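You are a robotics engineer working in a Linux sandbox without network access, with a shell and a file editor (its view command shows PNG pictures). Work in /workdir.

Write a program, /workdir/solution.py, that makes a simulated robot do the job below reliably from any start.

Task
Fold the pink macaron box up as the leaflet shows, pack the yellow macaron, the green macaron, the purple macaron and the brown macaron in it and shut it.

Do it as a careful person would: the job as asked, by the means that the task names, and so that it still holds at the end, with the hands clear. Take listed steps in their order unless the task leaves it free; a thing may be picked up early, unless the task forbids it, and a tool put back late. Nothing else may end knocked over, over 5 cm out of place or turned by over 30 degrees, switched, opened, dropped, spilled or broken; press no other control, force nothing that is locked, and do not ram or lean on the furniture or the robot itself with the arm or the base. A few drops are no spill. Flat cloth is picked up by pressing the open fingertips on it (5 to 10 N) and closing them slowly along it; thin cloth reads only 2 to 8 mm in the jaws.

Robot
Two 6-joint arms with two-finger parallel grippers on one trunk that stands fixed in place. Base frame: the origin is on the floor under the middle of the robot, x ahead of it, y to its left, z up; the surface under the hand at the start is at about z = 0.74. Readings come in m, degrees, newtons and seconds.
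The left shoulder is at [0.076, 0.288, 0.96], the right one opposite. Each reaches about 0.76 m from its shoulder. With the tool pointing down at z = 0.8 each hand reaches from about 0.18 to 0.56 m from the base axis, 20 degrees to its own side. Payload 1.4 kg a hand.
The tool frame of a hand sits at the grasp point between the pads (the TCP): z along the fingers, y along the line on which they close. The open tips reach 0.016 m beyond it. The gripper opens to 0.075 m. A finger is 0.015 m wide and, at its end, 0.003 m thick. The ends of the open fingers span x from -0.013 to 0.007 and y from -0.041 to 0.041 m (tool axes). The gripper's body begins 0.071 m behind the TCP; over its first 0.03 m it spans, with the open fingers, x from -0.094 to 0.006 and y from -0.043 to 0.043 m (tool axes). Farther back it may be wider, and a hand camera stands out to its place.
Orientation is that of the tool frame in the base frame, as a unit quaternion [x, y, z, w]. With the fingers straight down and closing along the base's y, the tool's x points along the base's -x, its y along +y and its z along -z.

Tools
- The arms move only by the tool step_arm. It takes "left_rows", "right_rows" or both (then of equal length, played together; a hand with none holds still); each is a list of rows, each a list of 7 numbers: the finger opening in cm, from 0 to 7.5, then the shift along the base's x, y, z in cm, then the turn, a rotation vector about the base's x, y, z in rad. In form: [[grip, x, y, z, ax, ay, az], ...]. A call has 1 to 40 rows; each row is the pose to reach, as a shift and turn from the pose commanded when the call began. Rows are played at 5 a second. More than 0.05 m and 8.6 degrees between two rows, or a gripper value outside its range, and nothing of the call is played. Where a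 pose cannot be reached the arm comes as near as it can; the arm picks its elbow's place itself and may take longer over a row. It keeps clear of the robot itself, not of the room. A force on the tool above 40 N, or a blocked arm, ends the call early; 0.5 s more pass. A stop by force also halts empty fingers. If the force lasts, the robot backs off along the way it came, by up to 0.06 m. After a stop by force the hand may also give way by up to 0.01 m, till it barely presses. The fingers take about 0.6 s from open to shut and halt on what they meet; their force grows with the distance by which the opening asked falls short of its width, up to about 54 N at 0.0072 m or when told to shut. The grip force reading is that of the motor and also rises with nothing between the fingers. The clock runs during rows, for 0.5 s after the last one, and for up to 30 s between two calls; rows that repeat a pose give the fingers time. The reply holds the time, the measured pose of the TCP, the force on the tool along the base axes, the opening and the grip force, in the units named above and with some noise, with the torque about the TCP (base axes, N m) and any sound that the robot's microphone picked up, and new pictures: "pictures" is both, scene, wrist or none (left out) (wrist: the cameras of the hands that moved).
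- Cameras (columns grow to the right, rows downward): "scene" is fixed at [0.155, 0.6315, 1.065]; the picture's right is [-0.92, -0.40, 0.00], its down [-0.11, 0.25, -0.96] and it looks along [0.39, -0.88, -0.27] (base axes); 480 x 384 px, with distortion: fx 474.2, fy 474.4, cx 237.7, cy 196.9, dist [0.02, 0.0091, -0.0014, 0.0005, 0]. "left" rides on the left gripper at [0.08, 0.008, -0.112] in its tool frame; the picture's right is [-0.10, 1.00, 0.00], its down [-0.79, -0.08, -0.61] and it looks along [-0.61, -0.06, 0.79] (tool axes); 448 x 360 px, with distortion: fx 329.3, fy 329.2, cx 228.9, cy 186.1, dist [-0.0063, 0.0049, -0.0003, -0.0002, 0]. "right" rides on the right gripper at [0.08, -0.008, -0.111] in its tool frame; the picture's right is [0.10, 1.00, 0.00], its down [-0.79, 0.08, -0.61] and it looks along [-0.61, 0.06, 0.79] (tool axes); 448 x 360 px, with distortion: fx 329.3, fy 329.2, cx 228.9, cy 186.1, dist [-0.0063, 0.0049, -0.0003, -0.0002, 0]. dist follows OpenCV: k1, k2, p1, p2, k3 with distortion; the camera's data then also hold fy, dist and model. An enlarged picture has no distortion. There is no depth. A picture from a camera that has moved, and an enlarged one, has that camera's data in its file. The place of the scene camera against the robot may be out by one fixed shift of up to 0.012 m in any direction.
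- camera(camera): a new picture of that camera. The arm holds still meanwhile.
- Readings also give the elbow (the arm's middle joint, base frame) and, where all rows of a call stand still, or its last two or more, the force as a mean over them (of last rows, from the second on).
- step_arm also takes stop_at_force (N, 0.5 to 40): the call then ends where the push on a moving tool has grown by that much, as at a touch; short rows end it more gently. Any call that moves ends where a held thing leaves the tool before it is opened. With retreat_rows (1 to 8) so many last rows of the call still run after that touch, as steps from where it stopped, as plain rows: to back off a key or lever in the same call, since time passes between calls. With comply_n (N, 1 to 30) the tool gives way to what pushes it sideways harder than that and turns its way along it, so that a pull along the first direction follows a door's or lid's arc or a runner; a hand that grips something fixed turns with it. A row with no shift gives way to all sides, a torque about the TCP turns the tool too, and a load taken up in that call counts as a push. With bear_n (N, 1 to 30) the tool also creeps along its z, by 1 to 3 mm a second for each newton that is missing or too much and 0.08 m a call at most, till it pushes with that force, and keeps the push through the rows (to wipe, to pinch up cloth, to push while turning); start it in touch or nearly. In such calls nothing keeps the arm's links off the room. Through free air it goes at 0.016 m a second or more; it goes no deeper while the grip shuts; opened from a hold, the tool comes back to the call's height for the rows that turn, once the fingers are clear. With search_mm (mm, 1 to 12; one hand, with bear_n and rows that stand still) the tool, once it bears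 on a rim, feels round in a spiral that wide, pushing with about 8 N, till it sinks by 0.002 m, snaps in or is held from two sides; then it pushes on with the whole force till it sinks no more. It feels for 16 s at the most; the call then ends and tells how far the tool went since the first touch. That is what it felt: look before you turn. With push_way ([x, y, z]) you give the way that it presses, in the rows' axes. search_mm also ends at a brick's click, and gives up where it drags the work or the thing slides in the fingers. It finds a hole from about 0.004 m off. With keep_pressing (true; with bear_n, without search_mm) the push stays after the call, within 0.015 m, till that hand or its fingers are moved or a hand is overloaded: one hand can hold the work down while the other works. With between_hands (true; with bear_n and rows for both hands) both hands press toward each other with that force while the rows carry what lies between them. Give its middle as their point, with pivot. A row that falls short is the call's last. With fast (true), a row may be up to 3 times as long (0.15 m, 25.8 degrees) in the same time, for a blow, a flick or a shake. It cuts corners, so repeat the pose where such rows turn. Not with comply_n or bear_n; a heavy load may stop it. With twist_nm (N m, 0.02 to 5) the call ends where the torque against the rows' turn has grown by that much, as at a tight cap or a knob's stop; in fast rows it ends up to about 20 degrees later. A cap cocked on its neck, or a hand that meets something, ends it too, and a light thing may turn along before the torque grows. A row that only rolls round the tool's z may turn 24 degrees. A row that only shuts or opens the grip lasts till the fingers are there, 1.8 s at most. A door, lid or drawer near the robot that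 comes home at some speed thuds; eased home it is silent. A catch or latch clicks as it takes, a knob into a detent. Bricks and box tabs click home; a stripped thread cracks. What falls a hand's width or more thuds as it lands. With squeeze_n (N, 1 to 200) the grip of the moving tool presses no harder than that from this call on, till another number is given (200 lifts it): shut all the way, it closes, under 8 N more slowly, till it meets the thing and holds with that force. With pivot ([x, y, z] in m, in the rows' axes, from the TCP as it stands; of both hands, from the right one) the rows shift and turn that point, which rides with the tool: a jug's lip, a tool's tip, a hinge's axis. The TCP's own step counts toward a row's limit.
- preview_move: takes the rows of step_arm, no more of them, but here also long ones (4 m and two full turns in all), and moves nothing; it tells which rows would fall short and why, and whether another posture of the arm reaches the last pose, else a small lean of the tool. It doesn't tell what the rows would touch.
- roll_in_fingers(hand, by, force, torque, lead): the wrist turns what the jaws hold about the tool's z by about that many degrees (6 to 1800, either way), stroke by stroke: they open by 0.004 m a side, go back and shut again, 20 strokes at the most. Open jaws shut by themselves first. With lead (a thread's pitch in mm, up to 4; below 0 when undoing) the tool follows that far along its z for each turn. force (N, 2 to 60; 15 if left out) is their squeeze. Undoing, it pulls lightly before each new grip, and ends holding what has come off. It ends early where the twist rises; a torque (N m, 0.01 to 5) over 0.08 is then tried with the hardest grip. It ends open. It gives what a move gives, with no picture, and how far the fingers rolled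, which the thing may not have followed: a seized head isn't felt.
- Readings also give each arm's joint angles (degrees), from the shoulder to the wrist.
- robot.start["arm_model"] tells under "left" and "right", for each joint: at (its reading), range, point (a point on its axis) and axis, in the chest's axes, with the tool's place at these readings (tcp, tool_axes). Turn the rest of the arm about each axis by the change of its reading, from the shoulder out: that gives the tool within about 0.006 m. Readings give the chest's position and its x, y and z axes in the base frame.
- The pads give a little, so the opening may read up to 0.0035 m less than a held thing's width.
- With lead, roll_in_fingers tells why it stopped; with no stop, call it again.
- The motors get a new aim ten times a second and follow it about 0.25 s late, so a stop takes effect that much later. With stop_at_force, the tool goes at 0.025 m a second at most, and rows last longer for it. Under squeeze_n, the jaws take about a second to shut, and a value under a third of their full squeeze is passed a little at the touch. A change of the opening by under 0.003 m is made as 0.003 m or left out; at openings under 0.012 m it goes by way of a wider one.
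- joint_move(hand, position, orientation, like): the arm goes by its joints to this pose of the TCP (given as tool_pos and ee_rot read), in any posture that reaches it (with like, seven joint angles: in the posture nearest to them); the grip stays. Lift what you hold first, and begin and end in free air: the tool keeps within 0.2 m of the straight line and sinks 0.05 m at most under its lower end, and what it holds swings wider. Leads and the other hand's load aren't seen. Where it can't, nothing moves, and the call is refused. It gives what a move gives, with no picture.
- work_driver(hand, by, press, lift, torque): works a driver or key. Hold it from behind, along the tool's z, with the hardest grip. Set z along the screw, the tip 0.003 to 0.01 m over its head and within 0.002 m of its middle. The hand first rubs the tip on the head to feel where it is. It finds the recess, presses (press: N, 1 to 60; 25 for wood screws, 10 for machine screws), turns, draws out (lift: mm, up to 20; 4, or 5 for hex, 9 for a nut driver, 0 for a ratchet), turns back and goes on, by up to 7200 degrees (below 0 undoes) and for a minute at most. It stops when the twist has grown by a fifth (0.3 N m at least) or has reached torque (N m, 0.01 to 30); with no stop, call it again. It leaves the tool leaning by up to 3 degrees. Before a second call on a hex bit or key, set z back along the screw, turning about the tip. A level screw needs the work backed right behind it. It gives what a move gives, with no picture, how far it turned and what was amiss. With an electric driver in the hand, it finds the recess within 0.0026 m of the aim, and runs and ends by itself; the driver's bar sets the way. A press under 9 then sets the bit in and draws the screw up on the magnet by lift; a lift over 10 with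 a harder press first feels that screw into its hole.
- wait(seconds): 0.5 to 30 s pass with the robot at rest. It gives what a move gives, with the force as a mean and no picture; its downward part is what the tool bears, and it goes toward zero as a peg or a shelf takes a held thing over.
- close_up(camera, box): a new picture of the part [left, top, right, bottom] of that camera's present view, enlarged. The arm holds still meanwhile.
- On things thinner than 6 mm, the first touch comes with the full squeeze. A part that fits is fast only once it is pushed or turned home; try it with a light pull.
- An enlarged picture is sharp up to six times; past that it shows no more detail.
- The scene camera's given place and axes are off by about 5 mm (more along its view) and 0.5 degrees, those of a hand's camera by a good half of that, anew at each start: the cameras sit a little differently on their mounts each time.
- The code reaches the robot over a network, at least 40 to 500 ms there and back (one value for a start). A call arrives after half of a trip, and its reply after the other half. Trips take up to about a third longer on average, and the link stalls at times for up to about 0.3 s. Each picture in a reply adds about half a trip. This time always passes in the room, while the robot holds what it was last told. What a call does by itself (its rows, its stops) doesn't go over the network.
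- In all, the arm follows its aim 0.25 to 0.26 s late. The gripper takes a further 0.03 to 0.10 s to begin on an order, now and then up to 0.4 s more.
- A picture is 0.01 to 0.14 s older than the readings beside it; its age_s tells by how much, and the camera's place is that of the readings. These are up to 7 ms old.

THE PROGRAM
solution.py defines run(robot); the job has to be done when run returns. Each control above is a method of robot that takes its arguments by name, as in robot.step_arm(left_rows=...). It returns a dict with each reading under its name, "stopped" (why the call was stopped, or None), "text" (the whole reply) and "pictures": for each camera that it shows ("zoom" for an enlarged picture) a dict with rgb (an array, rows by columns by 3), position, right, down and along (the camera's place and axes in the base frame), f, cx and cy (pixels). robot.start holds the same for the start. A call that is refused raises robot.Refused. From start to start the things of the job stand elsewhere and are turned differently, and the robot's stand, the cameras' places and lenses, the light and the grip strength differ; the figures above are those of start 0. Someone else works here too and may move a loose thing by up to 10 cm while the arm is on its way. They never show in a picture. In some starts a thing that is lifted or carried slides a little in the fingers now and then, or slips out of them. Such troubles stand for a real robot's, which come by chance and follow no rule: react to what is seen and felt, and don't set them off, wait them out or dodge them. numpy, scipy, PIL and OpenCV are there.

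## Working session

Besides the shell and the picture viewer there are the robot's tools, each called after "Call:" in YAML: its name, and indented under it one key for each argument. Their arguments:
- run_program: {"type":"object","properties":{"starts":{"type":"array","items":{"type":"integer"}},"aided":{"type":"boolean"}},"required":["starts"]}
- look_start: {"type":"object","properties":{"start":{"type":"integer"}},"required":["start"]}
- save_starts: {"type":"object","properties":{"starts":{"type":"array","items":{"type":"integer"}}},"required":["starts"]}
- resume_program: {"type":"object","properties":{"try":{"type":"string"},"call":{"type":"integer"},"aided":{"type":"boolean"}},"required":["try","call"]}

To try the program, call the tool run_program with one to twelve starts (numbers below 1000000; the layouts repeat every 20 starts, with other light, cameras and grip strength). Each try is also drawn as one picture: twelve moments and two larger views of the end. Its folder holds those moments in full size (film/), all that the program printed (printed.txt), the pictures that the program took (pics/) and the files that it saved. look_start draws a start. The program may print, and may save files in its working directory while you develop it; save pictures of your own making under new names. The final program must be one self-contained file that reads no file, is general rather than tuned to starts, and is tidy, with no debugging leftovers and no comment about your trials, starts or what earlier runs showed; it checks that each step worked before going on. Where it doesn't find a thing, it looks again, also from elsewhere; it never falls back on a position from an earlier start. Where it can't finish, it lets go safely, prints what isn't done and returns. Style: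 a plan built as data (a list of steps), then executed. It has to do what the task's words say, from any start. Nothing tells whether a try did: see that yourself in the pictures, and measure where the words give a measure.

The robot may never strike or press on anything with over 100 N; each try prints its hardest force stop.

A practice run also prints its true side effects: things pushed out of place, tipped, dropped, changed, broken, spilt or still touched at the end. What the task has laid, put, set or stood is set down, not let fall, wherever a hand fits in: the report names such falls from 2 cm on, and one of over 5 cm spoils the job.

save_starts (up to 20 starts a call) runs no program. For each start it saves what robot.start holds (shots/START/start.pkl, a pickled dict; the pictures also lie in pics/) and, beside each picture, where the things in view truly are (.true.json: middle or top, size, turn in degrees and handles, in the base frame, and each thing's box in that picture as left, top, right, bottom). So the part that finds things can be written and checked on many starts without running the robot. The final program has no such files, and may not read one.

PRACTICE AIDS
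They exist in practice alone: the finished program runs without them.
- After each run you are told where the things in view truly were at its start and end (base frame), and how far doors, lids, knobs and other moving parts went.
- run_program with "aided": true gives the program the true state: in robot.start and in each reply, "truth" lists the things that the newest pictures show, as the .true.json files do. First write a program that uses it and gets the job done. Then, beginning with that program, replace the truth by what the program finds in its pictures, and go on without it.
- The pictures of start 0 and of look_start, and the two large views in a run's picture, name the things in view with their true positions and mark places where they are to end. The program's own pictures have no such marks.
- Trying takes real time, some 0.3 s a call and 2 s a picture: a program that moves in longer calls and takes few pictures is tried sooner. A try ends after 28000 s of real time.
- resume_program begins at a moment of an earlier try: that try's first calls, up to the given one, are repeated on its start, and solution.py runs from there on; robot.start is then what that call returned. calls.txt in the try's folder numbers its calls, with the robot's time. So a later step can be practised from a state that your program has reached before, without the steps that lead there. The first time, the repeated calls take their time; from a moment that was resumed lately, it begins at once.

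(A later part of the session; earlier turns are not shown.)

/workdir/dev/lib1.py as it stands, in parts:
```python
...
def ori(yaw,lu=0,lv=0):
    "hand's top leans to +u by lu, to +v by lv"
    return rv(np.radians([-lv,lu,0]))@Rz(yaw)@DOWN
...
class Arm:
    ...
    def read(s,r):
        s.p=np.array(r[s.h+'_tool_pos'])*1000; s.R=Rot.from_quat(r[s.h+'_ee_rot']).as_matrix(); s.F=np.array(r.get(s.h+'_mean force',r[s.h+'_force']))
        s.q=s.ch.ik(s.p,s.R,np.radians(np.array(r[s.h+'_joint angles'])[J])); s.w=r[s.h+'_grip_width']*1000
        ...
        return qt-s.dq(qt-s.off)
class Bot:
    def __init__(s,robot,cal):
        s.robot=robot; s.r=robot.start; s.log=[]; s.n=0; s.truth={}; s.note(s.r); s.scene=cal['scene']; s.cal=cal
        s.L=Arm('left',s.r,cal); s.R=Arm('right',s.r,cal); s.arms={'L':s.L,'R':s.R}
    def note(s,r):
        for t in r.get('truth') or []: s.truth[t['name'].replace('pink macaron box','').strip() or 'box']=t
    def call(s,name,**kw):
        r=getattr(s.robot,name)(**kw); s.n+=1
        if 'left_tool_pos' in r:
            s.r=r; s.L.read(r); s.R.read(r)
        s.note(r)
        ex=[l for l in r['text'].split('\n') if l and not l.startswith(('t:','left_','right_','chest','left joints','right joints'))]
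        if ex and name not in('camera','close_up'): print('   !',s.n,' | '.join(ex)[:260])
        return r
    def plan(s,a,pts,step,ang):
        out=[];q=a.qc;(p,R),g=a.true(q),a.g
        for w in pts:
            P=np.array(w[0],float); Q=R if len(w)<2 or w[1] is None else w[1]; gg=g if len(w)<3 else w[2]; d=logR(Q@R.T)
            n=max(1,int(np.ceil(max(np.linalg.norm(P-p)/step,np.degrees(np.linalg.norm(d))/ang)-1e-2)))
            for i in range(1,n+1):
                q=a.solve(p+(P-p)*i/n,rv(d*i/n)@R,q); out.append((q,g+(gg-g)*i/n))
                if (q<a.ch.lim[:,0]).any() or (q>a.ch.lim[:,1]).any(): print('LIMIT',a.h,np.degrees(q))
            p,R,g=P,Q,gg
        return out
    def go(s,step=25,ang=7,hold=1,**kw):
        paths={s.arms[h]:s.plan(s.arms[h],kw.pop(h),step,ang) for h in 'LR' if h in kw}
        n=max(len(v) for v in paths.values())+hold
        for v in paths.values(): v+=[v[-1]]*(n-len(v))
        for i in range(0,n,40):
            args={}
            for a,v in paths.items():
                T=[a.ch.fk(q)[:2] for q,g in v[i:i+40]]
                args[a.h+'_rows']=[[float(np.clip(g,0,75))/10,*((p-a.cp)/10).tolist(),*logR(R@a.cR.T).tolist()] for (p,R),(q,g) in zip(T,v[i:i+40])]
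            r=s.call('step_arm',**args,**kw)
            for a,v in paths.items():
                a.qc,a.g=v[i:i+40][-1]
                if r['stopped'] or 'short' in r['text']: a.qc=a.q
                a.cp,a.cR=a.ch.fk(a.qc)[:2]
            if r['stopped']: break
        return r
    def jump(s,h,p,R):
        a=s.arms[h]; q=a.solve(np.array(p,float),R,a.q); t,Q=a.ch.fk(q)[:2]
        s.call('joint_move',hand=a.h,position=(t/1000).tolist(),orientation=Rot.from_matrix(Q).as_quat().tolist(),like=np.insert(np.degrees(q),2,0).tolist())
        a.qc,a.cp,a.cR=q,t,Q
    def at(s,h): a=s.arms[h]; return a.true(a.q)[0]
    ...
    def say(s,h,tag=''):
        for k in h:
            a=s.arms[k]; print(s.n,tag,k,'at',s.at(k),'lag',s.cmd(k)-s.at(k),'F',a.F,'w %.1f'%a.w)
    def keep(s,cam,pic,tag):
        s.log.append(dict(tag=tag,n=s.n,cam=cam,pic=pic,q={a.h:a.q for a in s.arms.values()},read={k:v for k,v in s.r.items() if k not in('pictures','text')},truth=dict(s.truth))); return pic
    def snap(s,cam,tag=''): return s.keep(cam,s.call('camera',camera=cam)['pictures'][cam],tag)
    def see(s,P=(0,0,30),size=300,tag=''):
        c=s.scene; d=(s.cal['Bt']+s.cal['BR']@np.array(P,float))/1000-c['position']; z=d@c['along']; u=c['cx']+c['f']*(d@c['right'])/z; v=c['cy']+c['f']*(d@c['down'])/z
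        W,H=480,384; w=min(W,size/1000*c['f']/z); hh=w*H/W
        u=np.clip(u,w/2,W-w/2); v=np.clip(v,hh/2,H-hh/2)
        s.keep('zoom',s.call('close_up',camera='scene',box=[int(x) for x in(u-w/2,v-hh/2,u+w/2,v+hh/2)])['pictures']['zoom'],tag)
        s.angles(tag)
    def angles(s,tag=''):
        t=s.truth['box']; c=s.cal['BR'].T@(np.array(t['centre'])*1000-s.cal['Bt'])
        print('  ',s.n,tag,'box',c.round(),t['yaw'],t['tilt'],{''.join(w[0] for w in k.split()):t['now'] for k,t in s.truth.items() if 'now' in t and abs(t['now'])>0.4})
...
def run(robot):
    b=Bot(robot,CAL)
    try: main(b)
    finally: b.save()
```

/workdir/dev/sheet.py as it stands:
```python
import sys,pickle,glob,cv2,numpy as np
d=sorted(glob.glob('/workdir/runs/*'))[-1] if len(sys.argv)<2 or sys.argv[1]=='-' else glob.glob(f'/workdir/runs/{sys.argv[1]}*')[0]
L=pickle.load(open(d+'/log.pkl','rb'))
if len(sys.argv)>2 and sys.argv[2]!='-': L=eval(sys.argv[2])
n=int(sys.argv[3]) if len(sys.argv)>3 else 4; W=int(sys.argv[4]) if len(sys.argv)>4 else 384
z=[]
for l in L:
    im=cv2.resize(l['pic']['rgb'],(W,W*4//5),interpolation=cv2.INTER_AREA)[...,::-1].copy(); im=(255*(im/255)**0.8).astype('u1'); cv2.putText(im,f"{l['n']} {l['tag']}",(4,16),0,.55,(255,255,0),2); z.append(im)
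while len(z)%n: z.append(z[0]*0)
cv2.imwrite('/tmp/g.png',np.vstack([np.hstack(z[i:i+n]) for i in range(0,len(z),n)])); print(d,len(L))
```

Call:
run_program:
  starts: [2]
  aided: true

```text
start 2: the program ran to its end; ended at 52 s after 32 calls; force stops 0; side effects: mac box is still touched; picture: runs/005_start2/film.png
truly, at the start (base frame, m): pink macaron box middle [0.332, -0.008, 0.741], turned -173.0 degrees; macaron middle [0.535, 0.101, 0.757], turned 91.0 degrees; pink macaron box inside top [0.332, -0.009, 0.743], turned -173.0 degrees; macaron middle [0.537, 0.021, 0.757], turned 131.0 degrees; macaron middle [0.538, -0.059, 0.757], turned 171.0 degrees; macaron middle [0.54, -0.139, 0.757], turned -149.0 degrees; pink macaron box back wall middle [0.343, -0.108, 0.741], turned to -0.0 degrees (shut 90.0, open 0.0); pink macaron box right back ear middle [0.249, -0.118, 0.741], turned to 0.0 degrees (shut 90.0, open 0.0); pink macaron box lid middle [0.355, -0.203, 0.741], turned to 0.0 degrees (shut 90.0, open 0.0); pink macaron box right lid wing middle [0.27, -0.216, 0.741], turned to 0.0 degrees (shut 90.0, open 0.0); pink macaron box right side middle [0.237, -0.019, 0.741], turned to -0.0 degrees (shut 90.0, open 0.0); pink macaron box left back ear middle [0.438, -0.096, 0.741], turned to 0.0 degrees (shut 90.0, open 0.0); pink macaron box left lid wing middle [0.44, -0.196, 0.741], turned to 0.0 degrees (shut 90.0, open 0.0); pink macaron box right front ear middle [0.225, 0.083, 0.741], turned to -0.0 degrees (shut 90.0, open 0.0); pink macaron box left side middle [0.427, 0.003, 0.741], turned to -0.0 degrees (shut 90.0, open 0.0); pink macaron box front wall middle [0.32, 0.092, 0.741], turned to -0.0 degrees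 (shut 90.0, open 0.0)
truly, at the end (base frame, m): pink macaron box middle [0.331, -0.005, 0.741], turned -173.0 degrees; macaron middle [0.535, 0.101, 0.757], turned 91.0 degrees; pink macaron box inside top [0.331, -0.007, 0.743], turned -173.0 degrees; macaron middle [0.537, 0.021, 0.757], turned 131.0 degrees; macaron middle [0.538, -0.059, 0.757], turned 171.0 degrees; macaron middle [0.54, -0.139, 0.757], turned -149.0 degrees; pink macaron box back wall middle [0.342, -0.105, 0.741], turned to 0.1 degrees (shut 90.0, open 0.0); pink macaron box left side middle [0.426, 0.006, 0.742], turned to 0.1 degrees (shut 90.0, open 0.0); pink macaron box left front ear middle [0.414, 0.108, 0.742], turned to -0.0 degrees (shut 90.0, open 0.0); pink macaron box right side middle [0.236, -0.016, 0.742], turned to 0.1 degrees (shut 90.0, open 0.0); pink macaron box right back ear middle [0.247, -0.116, 0.742], turned to 0.1 degrees (shut 90.0, open 0.0); pink macaron box left back ear middle [0.437, -0.094, 0.742], turned to 0.1 degrees (shut 90.0, open 0.0); pink macaron box front wall middle [0.319, 0.095, 0.742], turned to -0.0 degrees (shut 90.0, open 0.0); pink macaron box wall top middle [0.316, 0.122, 0.742], turned to -0.0 degrees (shut 90.0, open 0.0); long plate middle [0.537, -0.019, 0.743], turned -89.0 degrees; pink macaron box lid middle [0.353, -0.2, 0.742], turned to -0.1 degrees (shut 90.0, open 0.0)
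truly, parts that move: pink macaron box back wall turns from 90 (shut) to 0 (open) degrees: -0 at the start, -0 to 0.1 on the way, 0.1 at the end; pink macaron box right back ear turns from 90 (shut) to 0 (open) degrees: 0 at the start, 0 to 0.1 on the way, 0.1 at the end; pink macaron box lid turns from 90 (shut) to 0 (open) degrees: 0 at the start, -0.1 to 0 on the way, -0.1 at the end; pink macaron box right lid wing turns from 90 (shut) to 0 (open) degrees: 0 at the start, 0 to 0 on the way, 0 at the end; pink macaron box right side turns from 90 (shut) to 0 (open) degrees: -0 at the start, -0 to 0.1 on the way, 0.1 at the end; pink macaron box left back ear turns from 90 (shut) to 0 (open) degrees: 0 at the start, 0 to 0.1 on the way, 0.1 at the end; pink macaron box left lid wing turns from 90 (shut) to 0 (open) degrees: 0 at the start, 0 to 0 on the way, 0 at the end; pink macaron box right front ear turns from 90 (shut) to 0 (open) degrees: -0 at the start, -0 to -0 on the way, -0 at the end
3  R at [-21.4 -43.1  24.1] lag [1.4 3.1 0.9] F [-1.9 -0.9  1.9] w 0.0
4  R at [-20.4 -41.5   9.6] lag [ 0.4  1.5 -1.6] F [ 0.3 -0.8  2. ] w 0.0
5  R at [-20.7 -41.5   4.7] lag [ 0.7  1.5 -0.7] F [-1.4 -1.2  1.4] w 0.0
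6  R at [-21.  -41.4   3.5] lag [ 1.   1.4 -3.5] F [-1.1 -3.6  9.7] w 0.0
7  R at [-21.4 -41.1   2.9] lag [ 1.4  1.1 -6.9] F [ 0.7 -5.5 15.7] w 0.0
8  L at [126.7  42.   19. ] lag [ 0.3 -2.  -4. ] F [-0.1 -0.1  1.7] w 75.0
9  L at [127.4  41.7   7.3] lag [-0.4 -1.7 -3.3] F [-0.9 -0.1  2.1] w 75.0
10  L at [126.4  41.7   4.3] lag [ 0.6 -1.7 -4.3] F [-3.5  1.8  4.9] w 75.0
11  L at [126.5  42.    3.7] lag [ 0.5 -2.  -5.7] F [-5.8  2.8  8.9] w 74.7
   12 down box [-1.  1.  1.] -173.0 0 {}
13  L at [124.8  40.6   4.1] lag [-3.8 -0.6 -4.6] F [ 4.7 -0.7  8.5] w 74.7
14  L at [123.9  40.4   3.9] lag [-6.9 -0.4 -4.4] F [5.  0.8 9.8] w 75.0
15  L at [123.4  40.4   3.9] lag [-10.4  -0.4  -4.4] F [6.1 1.7 9.7] w 75.0
   16 in box [-1.  1.  1.] -173.0 0 {}
17  L at [122.   41.    5.6] lag [-9.2 -1.   2.7] F [ 3.7  3.  -1. ] w 74.7
   18 a10 box [-1.  2.  1.] -173.0 0 {}
19  L at [113.2  41.5  11.6] lag [-2.2 -1.5  3.7] F [ 1.2 -0.1 -2.8] w 75.0
   20 a20 box [-1.  2.  1.] -173.0 0 {}
21  L at [106.   40.7  24.9] lag [-2.4 -0.7  3.1] F [ 5.6 -2.3 -2.3] w 75.0
   22 a40 box [-1.  2.  1.] -173.0 0 {}
23  L at [93.3 42.  35.6] lag [-0.8 -2.   1.7] F [ 6.  -2.4 -1.6] w 75.0
   24 a60 box [-1.  2.  1.] -173.0 0 {}
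25  L at [78.5 42.  39.8] lag [ 0.3 -2.   2.5] F [ 5.2 -2.4 -1.5] w 75.0
   26 a80 box [-1.  2.  1.] -173.0 0 {}
27  L at [66.9 42.8 40.5] lag [ 0.9 -2.8  2.4] F [ 5.3 -2.4 -1.4] w 75.0
   28 a95 box [-1.  2.  1.] -173.0 0 {}
   30 rel box [-1.  3.  1.] -173.0 0 {}
   32 rel box [-1.  3.  1.] -173.0 0 {}
```

```bash
cd /workdir/dev; python3 sheet.py; head -12 $(ls -d ../runs/*|tail -1)/printed.txt
```

```text
/workdir/runs/005_start2 10
3  R at [-21.4 -43.1  24.1] lag [1.4 3.1 0.9] F [-1.9 -0.9  1.9] w 0.0
4  R at [-20.4 -41.5   9.6] lag [ 0.4  1.5 -1.6] F [ 0.3 -0.8  2. ] w 0.0
5  R at [-20.7 -41.5   4.7] lag [ 0.7  1.5 -0.7] F [-1.4 -1.2  1.4] w 0.0
6  R at [-21.  -41.4   3.5] lag [ 1.   1.4 -3.5] F [-1.1 -3.6  9.7] w 0.0
7  R at [-21.4 -41.1   2.9] lag [ 1.4  1.1 -6.9] F [ 0.7 -5.5 15.7] w 0.0
8  L at [126.7  42.   19. ] lag [ 0.3 -2.  -4. ] F [-0.1 -0.1  1.7] w 75.0
9  L at [127.4  41.7   7.3] lag [-0.4 -1.7 -3.3] F [-0.9 -0.1  2.1] w 75.0
10  L at [126.4  41.7   4.3] lag [ 0.6 -1.7 -4.3] F [-3.5  1.8  4.9] w 75.0
11  L at [126.5  42.    3.7] lag [ 0.5 -2.  -5.7] F [-5.8  2.8  8.9] w 74.7
   12 down box [-1.  1.  1.] -173.0 0 {}
13  L at [124.8  40.6   4.1] lag [-3.8 -0.6 -4.6] F [ 4.7 -0.7  8.5] w 74.7
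14  L at [123.9  40.4   3.9] lag [-6.9 -0.4 -4.4] F [5.  0.8 9.8] w 75.0
```

View /tmp/g.png

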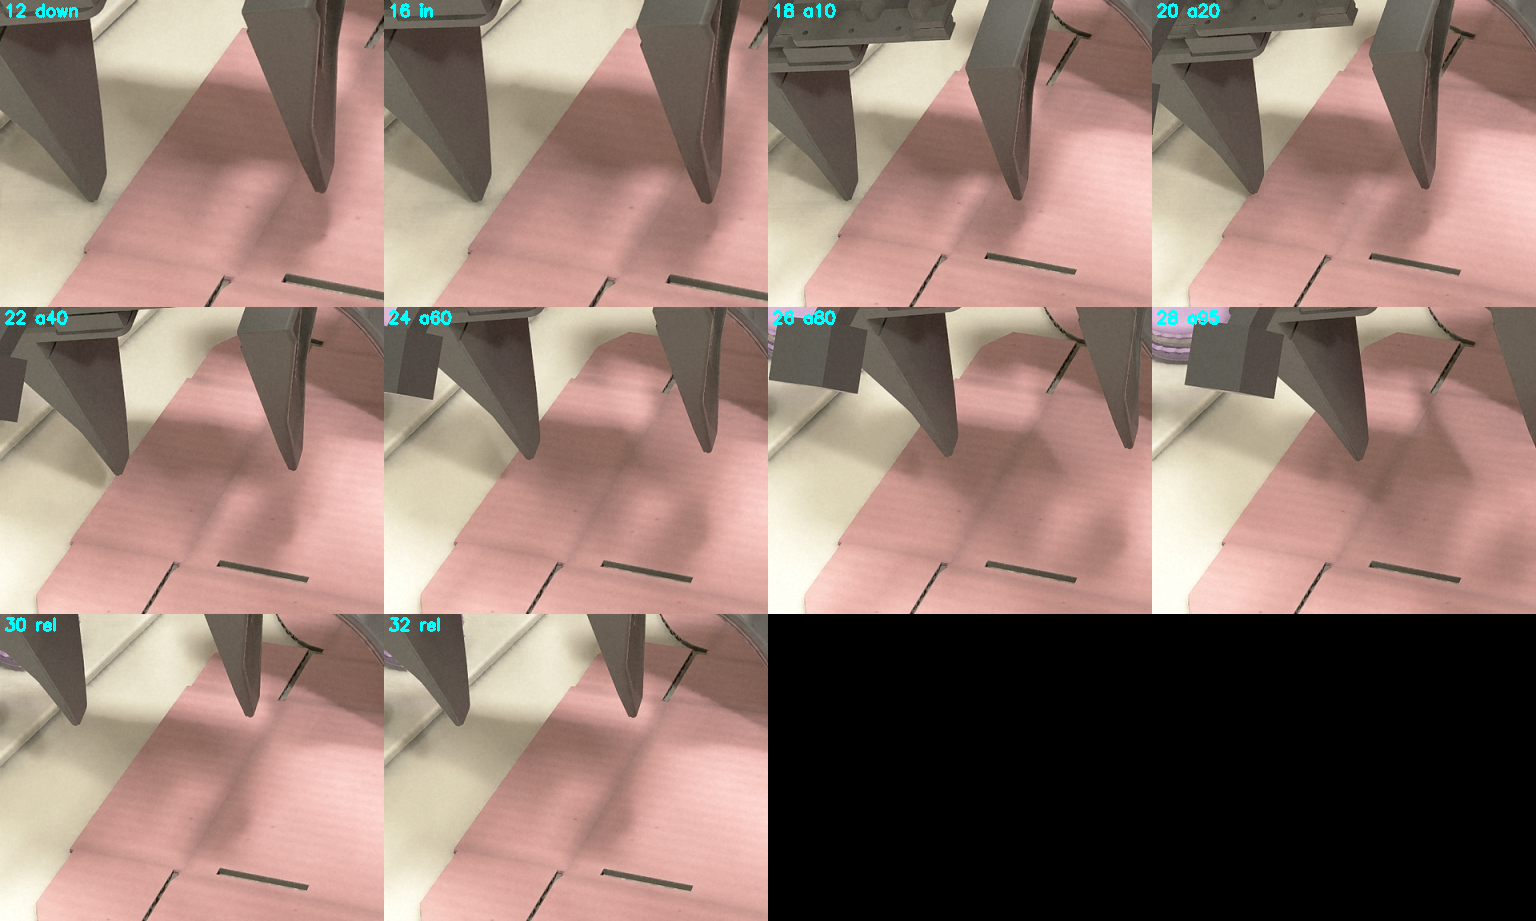

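```bash
cd /workdir/dev; cat > e3.py <<'E'
def main(b):
    b.jump('L',(20,130,150),ori(-45)); b.jump('R',(-20,-130,150),ori(20))
    b.go(R=[((-20,-40,25),ori(20,0,-25),0)])
    b.go(R=[((-20,-40,-4),)],step=4,hold=2); b.say('R')
    b.L.tip=np.array([0,37.5,16]); Q=ori(-90,15,20)
    b.go(L=[((127,40,80),Q,75),((127,40,15),)]); b.say('L')
    b.go(L=[((127,40,-1),)],step=4,hold=2); b.say('L')
    for u in (121,117,113,109,105): b.go(L=[((u,40,2.5),)],step=2,hold=2); b.say('L')
    b.see((115,40,5),70,'in')
    for z in (5,7,9,12,16,20):
        b.go(L=[((105,40,z),)],step=1,hold=2); b.say('L'); b.see((115,40,10),70,f'z{z}')
    for a in (40,60,80,95):
        r=38; t=np.radians(a); b.go(L=[((71.5+r*np.cos(t),40,1+r*np.sin(t)),)],step=3,hold=2); b.say('L'); b.see((80,40,25),160,f'a{a}')
    b.go(L=[((125,40,45),)],step=6,hold=2); b.see((80,40,25),160,'rel')
    b.call('wait',seconds=10); b.angles()
E
cat cal2.py lib1.py e3.py > ../solution.py
```

```text
(no output)
```

Call:
run_program:
  starts: [2]
  aided: true

```text
start 2: the program ran to its end; ended at 56 s after 35 calls; force stops 0; side effects: mac box is still touched; picture: runs/006_start2/film.png
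truly, at the start (base frame, m): pink macaron box middle [0.332, -0.008, 0.741], turned -173.0 degrees; macaron middle [0.535, 0.101, 0.757], turned 91.0 degrees; pink macaron box inside top [0.332, -0.009, 0.743], turned -173.0 degrees; macaron middle [0.537, 0.021, 0.757], turned 131.0 degrees; macaron middle [0.538, -0.059, 0.757], turned 171.0 degrees; macaron middle [0.54, -0.139, 0.757], turned -149.0 degrees; pink macaron box back wall middle [0.343, -0.108, 0.741], turned to -0.0 degrees (shut 90.0, open 0.0); pink macaron box right back ear middle [0.249, -0.118, 0.741], turned to 0.0 degrees (shut 90.0, open 0.0); pink macaron box lid middle [0.355, -0.203, 0.741], turned to 0.0 degrees (shut 90.0, open 0.0); pink macaron box right lid wing middle [0.27, -0.216, 0.741], turned to 0.0 degrees (shut 90.0, open 0.0); pink macaron box right side middle [0.237, -0.019, 0.741], turned to -0.0 degrees (shut 90.0, open 0.0); pink macaron box left back ear middle [0.438, -0.096, 0.741], turned to 0.0 degrees (shut 90.0, open 0.0); pink macaron box left lid wing middle [0.44, -0.196, 0.741], turned to 0.0 degrees (shut 90.0, open 0.0); pink macaron box right front ear middle [0.225, 0.083, 0.741], turned to -0.0 degrees (shut 90.0, open 0.0); pink macaron box left side middle [0.427, 0.003, 0.741], turned to -0.0 degrees (shut 90.0, open 0.0); pink macaron box front wall middle [0.32, 0.092, 0.741], turned to -0.0 degrees (shut 90.0, open 0.0)
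truly, at the end (base frame, m): pink macaron box middle [0.329, -0.004, 0.741], turned -173.0 degrees; macaron middle [0.535, 0.101, 0.757], turned 91.0 degrees; pink macaron box inside top [0.329, -0.006, 0.743], turned -173.0 degrees; macaron middle [0.537, 0.021, 0.757], turned 131.0 degrees; macaron middle [0.538, -0.059, 0.757], turned 171.0 degrees; macaron middle [0.54, -0.139, 0.757], turned -149.0 degrees; pink macaron box back wall middle [0.341, -0.105, 0.741], turned to 0.1 degrees (shut 90.0, open 0.0); pink macaron box left side middle [0.424, 0.006, 0.742], turned to 0.0 degrees (shut 90.0, open 0.0); pink macaron box left front ear middle [0.412, 0.108, 0.742], turned to -0.0 degrees (shut 90.0, open 0.0); pink macaron box right side middle [0.234, -0.015, 0.742], turned to 0.1 degrees (shut 90.0, open 0.0); pink macaron box right back ear middle [0.246, -0.115, 0.742], turned to 0.1 degrees (shut 90.0, open 0.0); pink macaron box left back ear middle [0.435, -0.093, 0.742], turned to 0.1 degrees (shut 90.0, open 0.0); pink macaron box front wall middle [0.317, 0.096, 0.742], turned to -0.0 degrees (shut 90.0, open 0.0); pink macaron box wall top middle [0.314, 0.123, 0.742], turned to -0.0 degrees (shut 90.0, open 0.0); long plate middle [0.537, -0.019, 0.743], turned -89.0 degrees; pink macaron box lid middle [0.351, -0.199, 0.742], turned to -0.1 degrees (shut 90.0, open 0.0)
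truly, parts that move: pink macaron box back wall turns from 90 (shut) to 0 (open) degrees: -0 at the start, -0 to 0.1 on the way, 0.1 at the end; pink macaron box right back ear turns from 90 (shut) to 0 (open) degrees: 0 at the start, 0 to 0.1 on the way, 0.1 at the end; pink macaron box lid turns from 90 (shut) to 0 (open) degrees: 0 at the start, -0.1 to 0 on the way, -0.1 at the end; pink macaron box right lid wing turns from 90 (shut) to 0 (open) degrees: 0 at the start, 0 to 0 on the way, 0 at the end; pink macaron box right side turns from 90 (shut) to 0 (open) degrees: -0 at the start, -0 to 0.1 on the way, 0.1 at the end; pink macaron box left back ear turns from 90 (shut) to 0 (open) degrees: 0 at the start, 0 to 0.1 on the way, 0.1 at the end; pink macaron box left lid wing turns from 90 (shut) to 0 (open) degrees: 0 at the start, 0 to 0 on the way, 0 at the end; pink macaron box right front ear turns from 90 (shut) to 0 (open) degrees: -0 at the start, -0 to -0 on the way, -0 at the end
4  R at [-22.2 -41.8   3. ] lag [ 2.2  1.8 -7. ] F [ 2.5 -5.7 17. ] w 0.0
5  L at [126.9  40.8  18.7] lag [ 0.1 -0.8 -3.7] F [-0.7 -0.3  2.2] w 75.0
6  L at [126.4  41.3   4.1] lag [ 0.6 -1.3 -5.1] F [-1.2  0.1  7.1] w 74.7
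7  L at [124.5  39.9   4.7] lag [-3.5  0.2 -2.2] F [ 5.4 -1.6  5. ] w 75.0
8  L at [123.8  39.7   4.7] lag [-6.8  0.3 -2.2] F [ 6.  -0.6  5.1] w 75.0
9  L at [122.7  39.9   4.8] lag [-9.7  0.2 -2.3] F [7.6 0.3 3.9] w 75.0
10  L at [121.7  39.4   5.1] lag [-12.7   0.6  -2.6] F [11.   3.   3.8] w 74.5
11  L at [120.6  39.6   4.9] lag [-15.6   0.4  -2.4] F [12.5  4.2  3.5] w 74.3
   12 in box [-1.  2.  1.] -173.0 0 {}
13  L at [120.5  39.8   5.3] lag [-15.5   0.3  -0.3] F [10.9  4.4  1.2] w 74.3
   14 z5 box [-2.  2.  1.] -173.0 0 {}
15  L at [120.4  39.9   5.7] lag [-15.4   0.2   1.3] F [8.8 5.4 0. ] w 74.3
   16 z7 box [-2.  2.  1.] -173.0 0 {}
17  L at [120.8  41.6   7.1] lag [-15.8  -1.6   1.9] F [ 6.7  5.4 -1.8] w 74.3
   18 z9 box [-2.  2.  1.] -173.0 0 {}
19  L at [121.1  42.6   8.5] lag [-16.1  -2.6   3.5] F [ 8.2  3.8 -4.1] w 74.3
   20 z12 box [-2.  2.  1.] -173.0 0 {}
21  L at [105.8  41.5  12.1] lag [-0.8 -1.5  3.9] F [ 0.7 -0.4 -3. ] w 75.0
   22 z16 box [-3.  2.  1.] -173.0 0 {}
23  L at [105.9  41.1  17.1] lag [-0.9 -1.1  2.9] F [ 5.4 -2.5 -2.1] w 75.0
   24 z20 box [-3.  3.  1.] -173.0 0 {}
25  L at [102.1  41.8  22.6] lag [-1.5 -1.8  2.8] F [ 5.8 -2.1 -2.1] w 75.0
   26 a40 box [-3.  3.  1.] -173.0 0 {}
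27  L at [92.6 40.6 31.4] lag [-2.1 -0.6  2.5] F [ 5.7 -2.2 -1.7] w 75.0
   28 a60 box [-3.  3.  1.] -173.0 0 {}
29  L at [77.4 42.7 35.6] lag [ 0.7 -2.7  2.8] F [ 5.7 -2.2 -2.1] w 75.0
   30 a80 box [-3.  3.  1.] -173.0 0 {}
31  L at [68.1 42.6 36.7] lag [ 0.1 -2.5  2.1] F [ 5.7 -2.3 -1.9] w 75.0
   32 a95 box [-3.  3.  1.] -173.0 0 {}
   34 rel box [-3.  3.  1.] -173.0 0 {}
   35  box [-3.  4.  1.] -173.0 0 {}
```

```bash
cd /workdir/dev; python3 sheet.py
```

```text
/workdir/runs/006_start2 12
```

View /tmp/g.png

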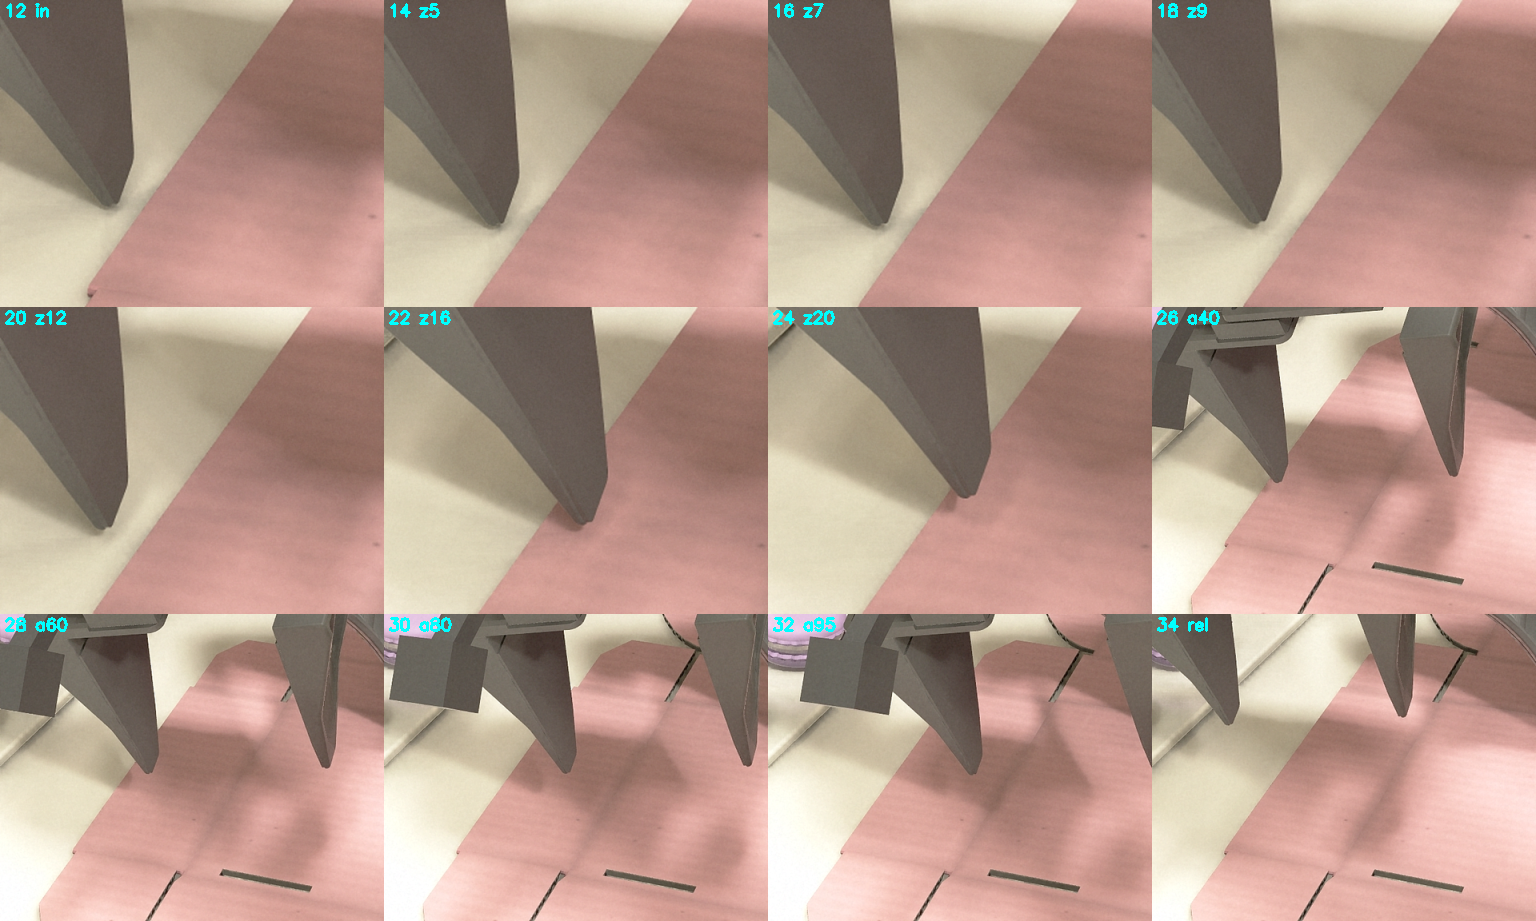

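```bash
cd /workdir/dev; cat >> lib1.py <<'E'
def ang(b,k): return b.truth[k]['now']
E
cat > e3.py <<'E'
def main(b):
    b.jump('L',(20,130,150),ori(-45)); b.jump('R',(-20,-130,150),ori(20))
    b.go(R=[((-20,-40,25),ori(20,0,-25),0)])
    b.go(R=[((-20,-40,-2),)],step=4,hold=2); b.say('R'); b.see()
    for name,tip,Q,g in (('in5',37.5,ori(-90,5,0),75),('in25',37.5,ori(-90,25,0),75),('closed35',0,ori(-90,35,0),0),('edge',0,ori(0,0,0),0),('edge20',0,ori(0,20,0),0)):
        b.L.tip=np.array([0,tip,16])
        b.go(L=[((130,45,40),Q,g),((130,45,12),)])
        b.go(L=[((130,45,-3),)],step=4,hold=2); z0=b.at('L')[2]; print(name,'z0',z0,b.L.F)
        o=[]
        for u in (124,120,116,112,108): 
            b.go(L=[((u,45,z0-0.5),)],step=2,hold=1); o.append('%.1f/%.1f F%.0f,%.0f'%(*b.at('L')[[0,2]],*b.L.F[[0,2]]))
        print('   in',' | '.join(o)); b.see((115,45,5),60,name); b.keep('z',b.call('close_up',camera='left',box=[180,70,380,230])['pictures']['zoom'],name); b.snap('scene'); b.log.pop()
        o=[]
        for z in (3,5,7,9,12,16):
            b.go(L=[((108,45,z0+z),)],step=1.5,hold=1); o.append('%.1f/%.1f F%.0f,%.0f a%.1f'%(*b.at('L')[[0,2]],*b.L.F[[0,2]],ang(b,'left side')))
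        print('   up',' | '.join(o)); b.see((115,45,5),60,name)
        if ang(b,'left side')>3: break
E
cat cal2.py lib1.py e3.py > ../solution.py
```

```text
(no output)
```

Call:
run_program:
  starts: [2]
  aided: true

```text
start 2: the program ran to its end; ended at 91 s after 90 calls; force stops 0; side effects: mac box is still touched; picture: runs/007_start2/film.png
truly, at the start (base frame, m): pink macaron box middle [0.332, -0.008, 0.741], turned -173.0 degrees; macaron middle [0.535, 0.101, 0.757], turned 91.0 degrees; pink macaron box inside top [0.332, -0.009, 0.743], turned -173.0 degrees; macaron middle [0.537, 0.021, 0.757], turned 131.0 degrees; macaron middle [0.538, -0.059, 0.757], turned 171.0 degrees; macaron middle [0.54, -0.139, 0.757], turned -149.0 degrees; pink macaron box back wall middle [0.343, -0.108, 0.741], turned to -0.0 degrees (shut 90.0, open 0.0); pink macaron box right back ear middle [0.249, -0.118, 0.741], turned to 0.0 degrees (shut 90.0, open 0.0); pink macaron box lid middle [0.355, -0.203, 0.741], turned to 0.0 degrees (shut 90.0, open 0.0); pink macaron box right lid wing middle [0.27, -0.216, 0.741], turned to 0.0 degrees (shut 90.0, open 0.0); pink macaron box right side middle [0.237, -0.019, 0.741], turned to -0.0 degrees (shut 90.0, open 0.0); pink macaron box left back ear middle [0.438, -0.096, 0.741], turned to 0.0 degrees (shut 90.0, open 0.0); pink macaron box left lid wing middle [0.44, -0.196, 0.741], turned to 0.0 degrees (shut 90.0, open 0.0); pink macaron box right front ear middle [0.225, 0.083, 0.741], turned to -0.0 degrees (shut 90.0, open 0.0); pink macaron box left side middle [0.427, 0.003, 0.741], turned to -0.0 degrees (shut 90.0, open 0.0); pink macaron box front wall middle [0.32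, 0.092, 0.741], turned to -0.0 degrees (shut 90.0, open 0.0)
truly, at the end (base frame, m): pink macaron box middle [0.33, -0.005, 0.741], turned -173.0 degrees; macaron middle [0.535, 0.101, 0.757], turned 91.0 degrees; pink macaron box inside top [0.331, -0.007, 0.743], turned -173.0 degrees; macaron middle [0.537, 0.021, 0.757], turned 131.0 degrees; macaron middle [0.538, -0.059, 0.757], turned 171.0 degrees; macaron middle [0.54, -0.139, 0.757], turned -149.0 degrees; pink macaron box back wall middle [0.342, -0.105, 0.741], turned to 0.1 degrees (shut 90.0, open 0.0); pink macaron box left front ear middle [0.414, 0.108, 0.742], turned to -0.0 degrees (shut 90.0, open 0.0); pink macaron box left side middle [0.425, 0.006, 0.742], turned to 0.0 degrees (shut 90.0, open 0.0); pink macaron box right side middle [0.235, -0.016, 0.742], turned to 0.1 degrees (shut 90.0, open 0.0); pink macaron box right back ear middle [0.247, -0.116, 0.742], turned to 0.1 degrees (shut 90.0, open 0.0); pink macaron box front wall middle [0.319, 0.095, 0.742], turned to -0.0 degrees (shut 90.0, open 0.0); pink macaron box left back ear middle [0.437, -0.094, 0.742], turned to 0.1 degrees (shut 90.0, open 0.0); pink macaron box wall top middle [0.316, 0.122, 0.742], turned to -0.0 degrees (shut 90.0, open 0.0); pink macaron box inner wall middle [0.313, 0.149, 0.742], turned to -0.0 degrees (shut 90.0, open 0.0); pink macaron box lid middle [0.353, -0.2, 0.742], turned to -0.1 degrees (shut 90.0, open 0.0)
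truly, parts that move: pink macaron box back wall turns from 90 (shut) to 0 (open) degrees: -0 at the start, -0 to 0.1 on the way, 0.1 at the end; pink macaron box right back ear turns from 90 (shut) to 0 (open) degrees: 0 at the start, 0 to 0.1 on the way, 0.1 at the end; pink macaron box lid turns from 90 (shut) to 0 (open) degrees: 0 at the start, -0.1 to 0 on the way, -0.1 at the end; pink macaron box right lid wing turns from 90 (shut) to 0 (open) degrees: 0 at the start, 0 to 0 on the way, 0 at the end; pink macaron box right side turns from 90 (shut) to 0 (open) degrees: -0 at the start, -0 to 0.1 on the way, 0.1 at the end; pink macaron box left back ear turns from 90 (shut) to 0 (open) degrees: 0 at the start, 0 to 0.1 on the way, 0.1 at the end; pink macaron box left lid wing turns from 90 (shut) to 0 (open) degrees: 0 at the start, 0 to 0 on the way, 0 at the end; pink macaron box right front ear turns from 90 (shut) to 0 (open) degrees: -0 at the start, -0 to -0 on the way, -0 at the end
[26.6 85.4 11.8 98.5 79.8 21.2]
LIMIT left [25.6 85.8 11.8 98.9 78.9 26.5]
LIMIT left [24.6 86.2 11.8 99.2 78.  31.8]
LIMIT left [24.6 87.7 11.8 97.7 78.  31.8]
LIMIT left [24.7 89.1 11.8 96.3 78.  31.8]
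   ! 74 left hand out of reach, approached as far as the arm can: row 1 (row 1: the arm would meet the other arm; short by 0.004 m and 7.0 degrees)
   ! 75 left hand out of reach, approached as far as the arm can: row 1 (row 1: the arm would meet the other arm; short by 0.004 m and 0.0 degrees)
edge20 z0 58.45862714046119 [-2.3  0.5  0.2]
   ! 76 left hand out of reach, approached as far as the arm can: row 2 (row 2: the arm would meet the other arm; short by 0.004 m and 0.0 degrees)
   ! 77 left hand out of reach, approached as far as the arm can: row 2 (row 2: the arm would meet the other arm; short by 0.004 m and 0.0 degrees)
   ! 78 left hand out of reach, approached as far as the arm can: row 2 (row 2: the arm would meet the other arm; short by 0.004 m and 0.0 degrees)
   ! 79 left hand out of reach, approached as far as the arm can: row 2 (row 2: the arm would meet the other arm; short by 0.004 m and 0.0 degrees)
   ! 80 left hand out of reach, approached as far as the arm can: row 2 (row 2: the arm would meet the other arm; short by 0.004 m and 0.0 degrees)
   in 81.9/58.5 F-1,0 | 81.9/58.5 F-0,-0 | 81.9/58.5 F-2,-0 | 81.9/58.4 F-1,0 | 81.9/58.4 F-1,-1
   81 edge20 box [-1.  3.  1.] -173.0 0 {}
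   ! 84 left hand out of reach, approached as far as the arm can: row 3 (row 3: the arm would meet the other arm; short by 0.005 m and 0.0 degrees)
   ! 85 left hand out of reach, approached as far as the arm can: row 2 (row 2: the arm would meet the other arm; short by 0.003 m and 0.0 degrees)
   ! 86 left hand out of reach, approached as far as the arm can: row 3 (row 3: the arm would meet the other arm; short by 0.005 m and 0.0 degrees)
   ! 87 left hand out of reach, approached as far as the arm can: row 3 (row 3: the arm would meet the other arm; short by 0.004 m and 0.0 degrees)
   ! 88 left hand out of reach, approached as far as the arm can: row 3 (row 3: the arm would meet the other arm; short by 0.004 m and 0.0 degrees)
   ! 89 left hand out of reach, approached as far as the arm can: row 3 (row 3: the arm would meet the other arm; short by 0.004 m and 0.0 degrees)
   up 81.9/58.4 F-2,-0 a0.0 | 81.8/58.4 F-2,1 a0.0 | 81.8/58.3 F-2,1 a0.0 | 81.8/58.3 F-1,0 a0.0 | 81.8/58.3 F-1,0 a0.0 | 81.8/58.3 F-1,-0 a0.0
   90 edge20 box [-2.  3.  1.] -173.0 0 {}
```

```bash
cd /workdir/dev; python3 sheet.py - 'L[1:]' 3 420
```

```text
/workdir/runs/007_start2 15
```

View /tmp/g.png

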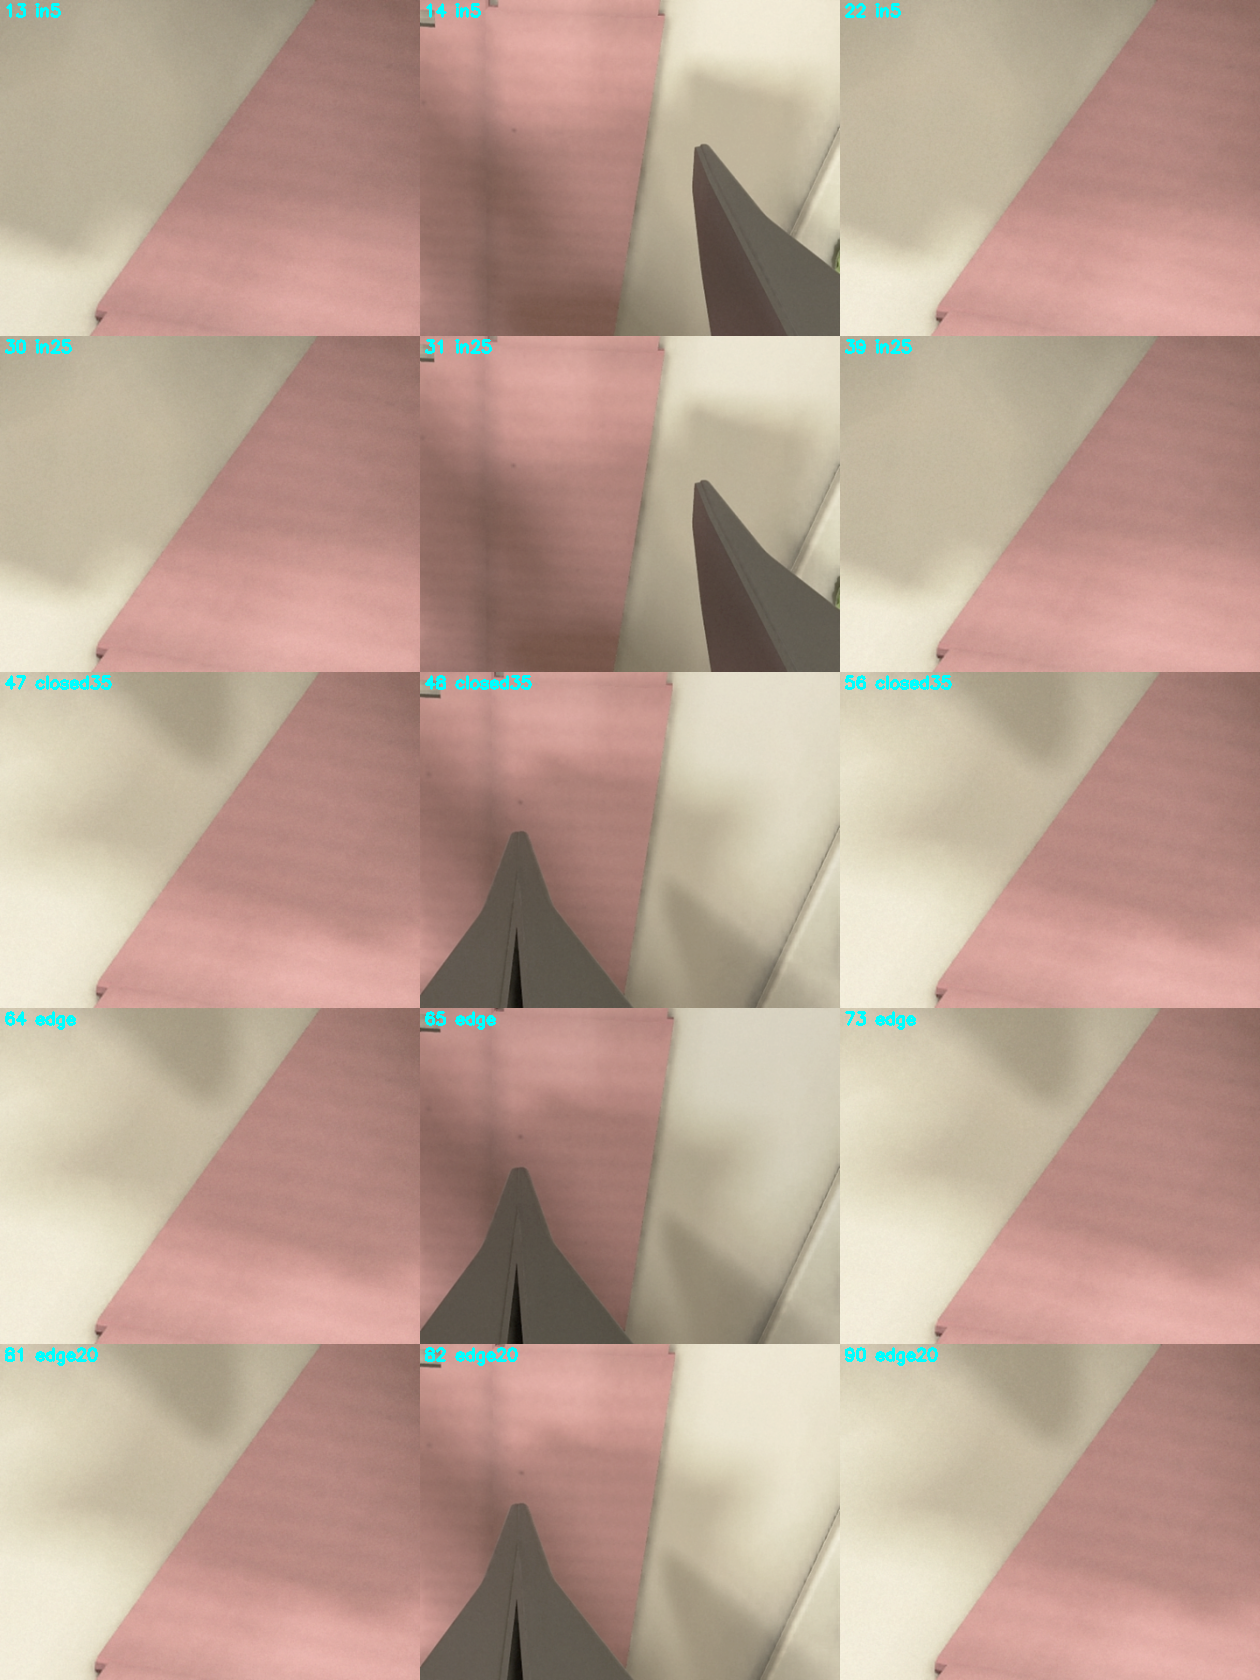

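```bash
cd /workdir/dev; python3 - <<'E'
s=open('lib1.py').read()
s=s.replace("            if r['stopped']: break\n","            if 'short' in r['text']: raise Short\n            if r['stopped']: break\n")
s=s.replace("class Bot:","class Short(Exception): pass\nclass Bot:")
s=s.replace("    try: main(b)\n","    try: main(b)\n    except Short: print('SHORT'); b.say('LR'); b.see()\n")
s=s.replace("print('LIMIT',a.h,np.degrees(q))","lim=q").replace("out=[];q=a.qc;","lim=None;out=[];q=a.qc;").replace("            p,R,g=P,Q,gg\n        return out","            p,R,g=P,Q,gg\n        if lim is not None: print('LIMIT',a.h,np.degrees(lim))\n        return out")
open('lib1.py','w').write(s)
s=open('e3.py').read()
s=s.replace("-20,-40,","-20,-105,").replace("ori(20,0,-25)","ori(0,0,-30)").replace("ori(-90,25,0)","ori(-90,20,0)").replace("ori(-90,35,0)","ori(-90,28,0)")
open('e3.py','w').write(s)
E
cat cal2.py lib1.py e3.py > ../solution.py
```

```text
(no output)
```

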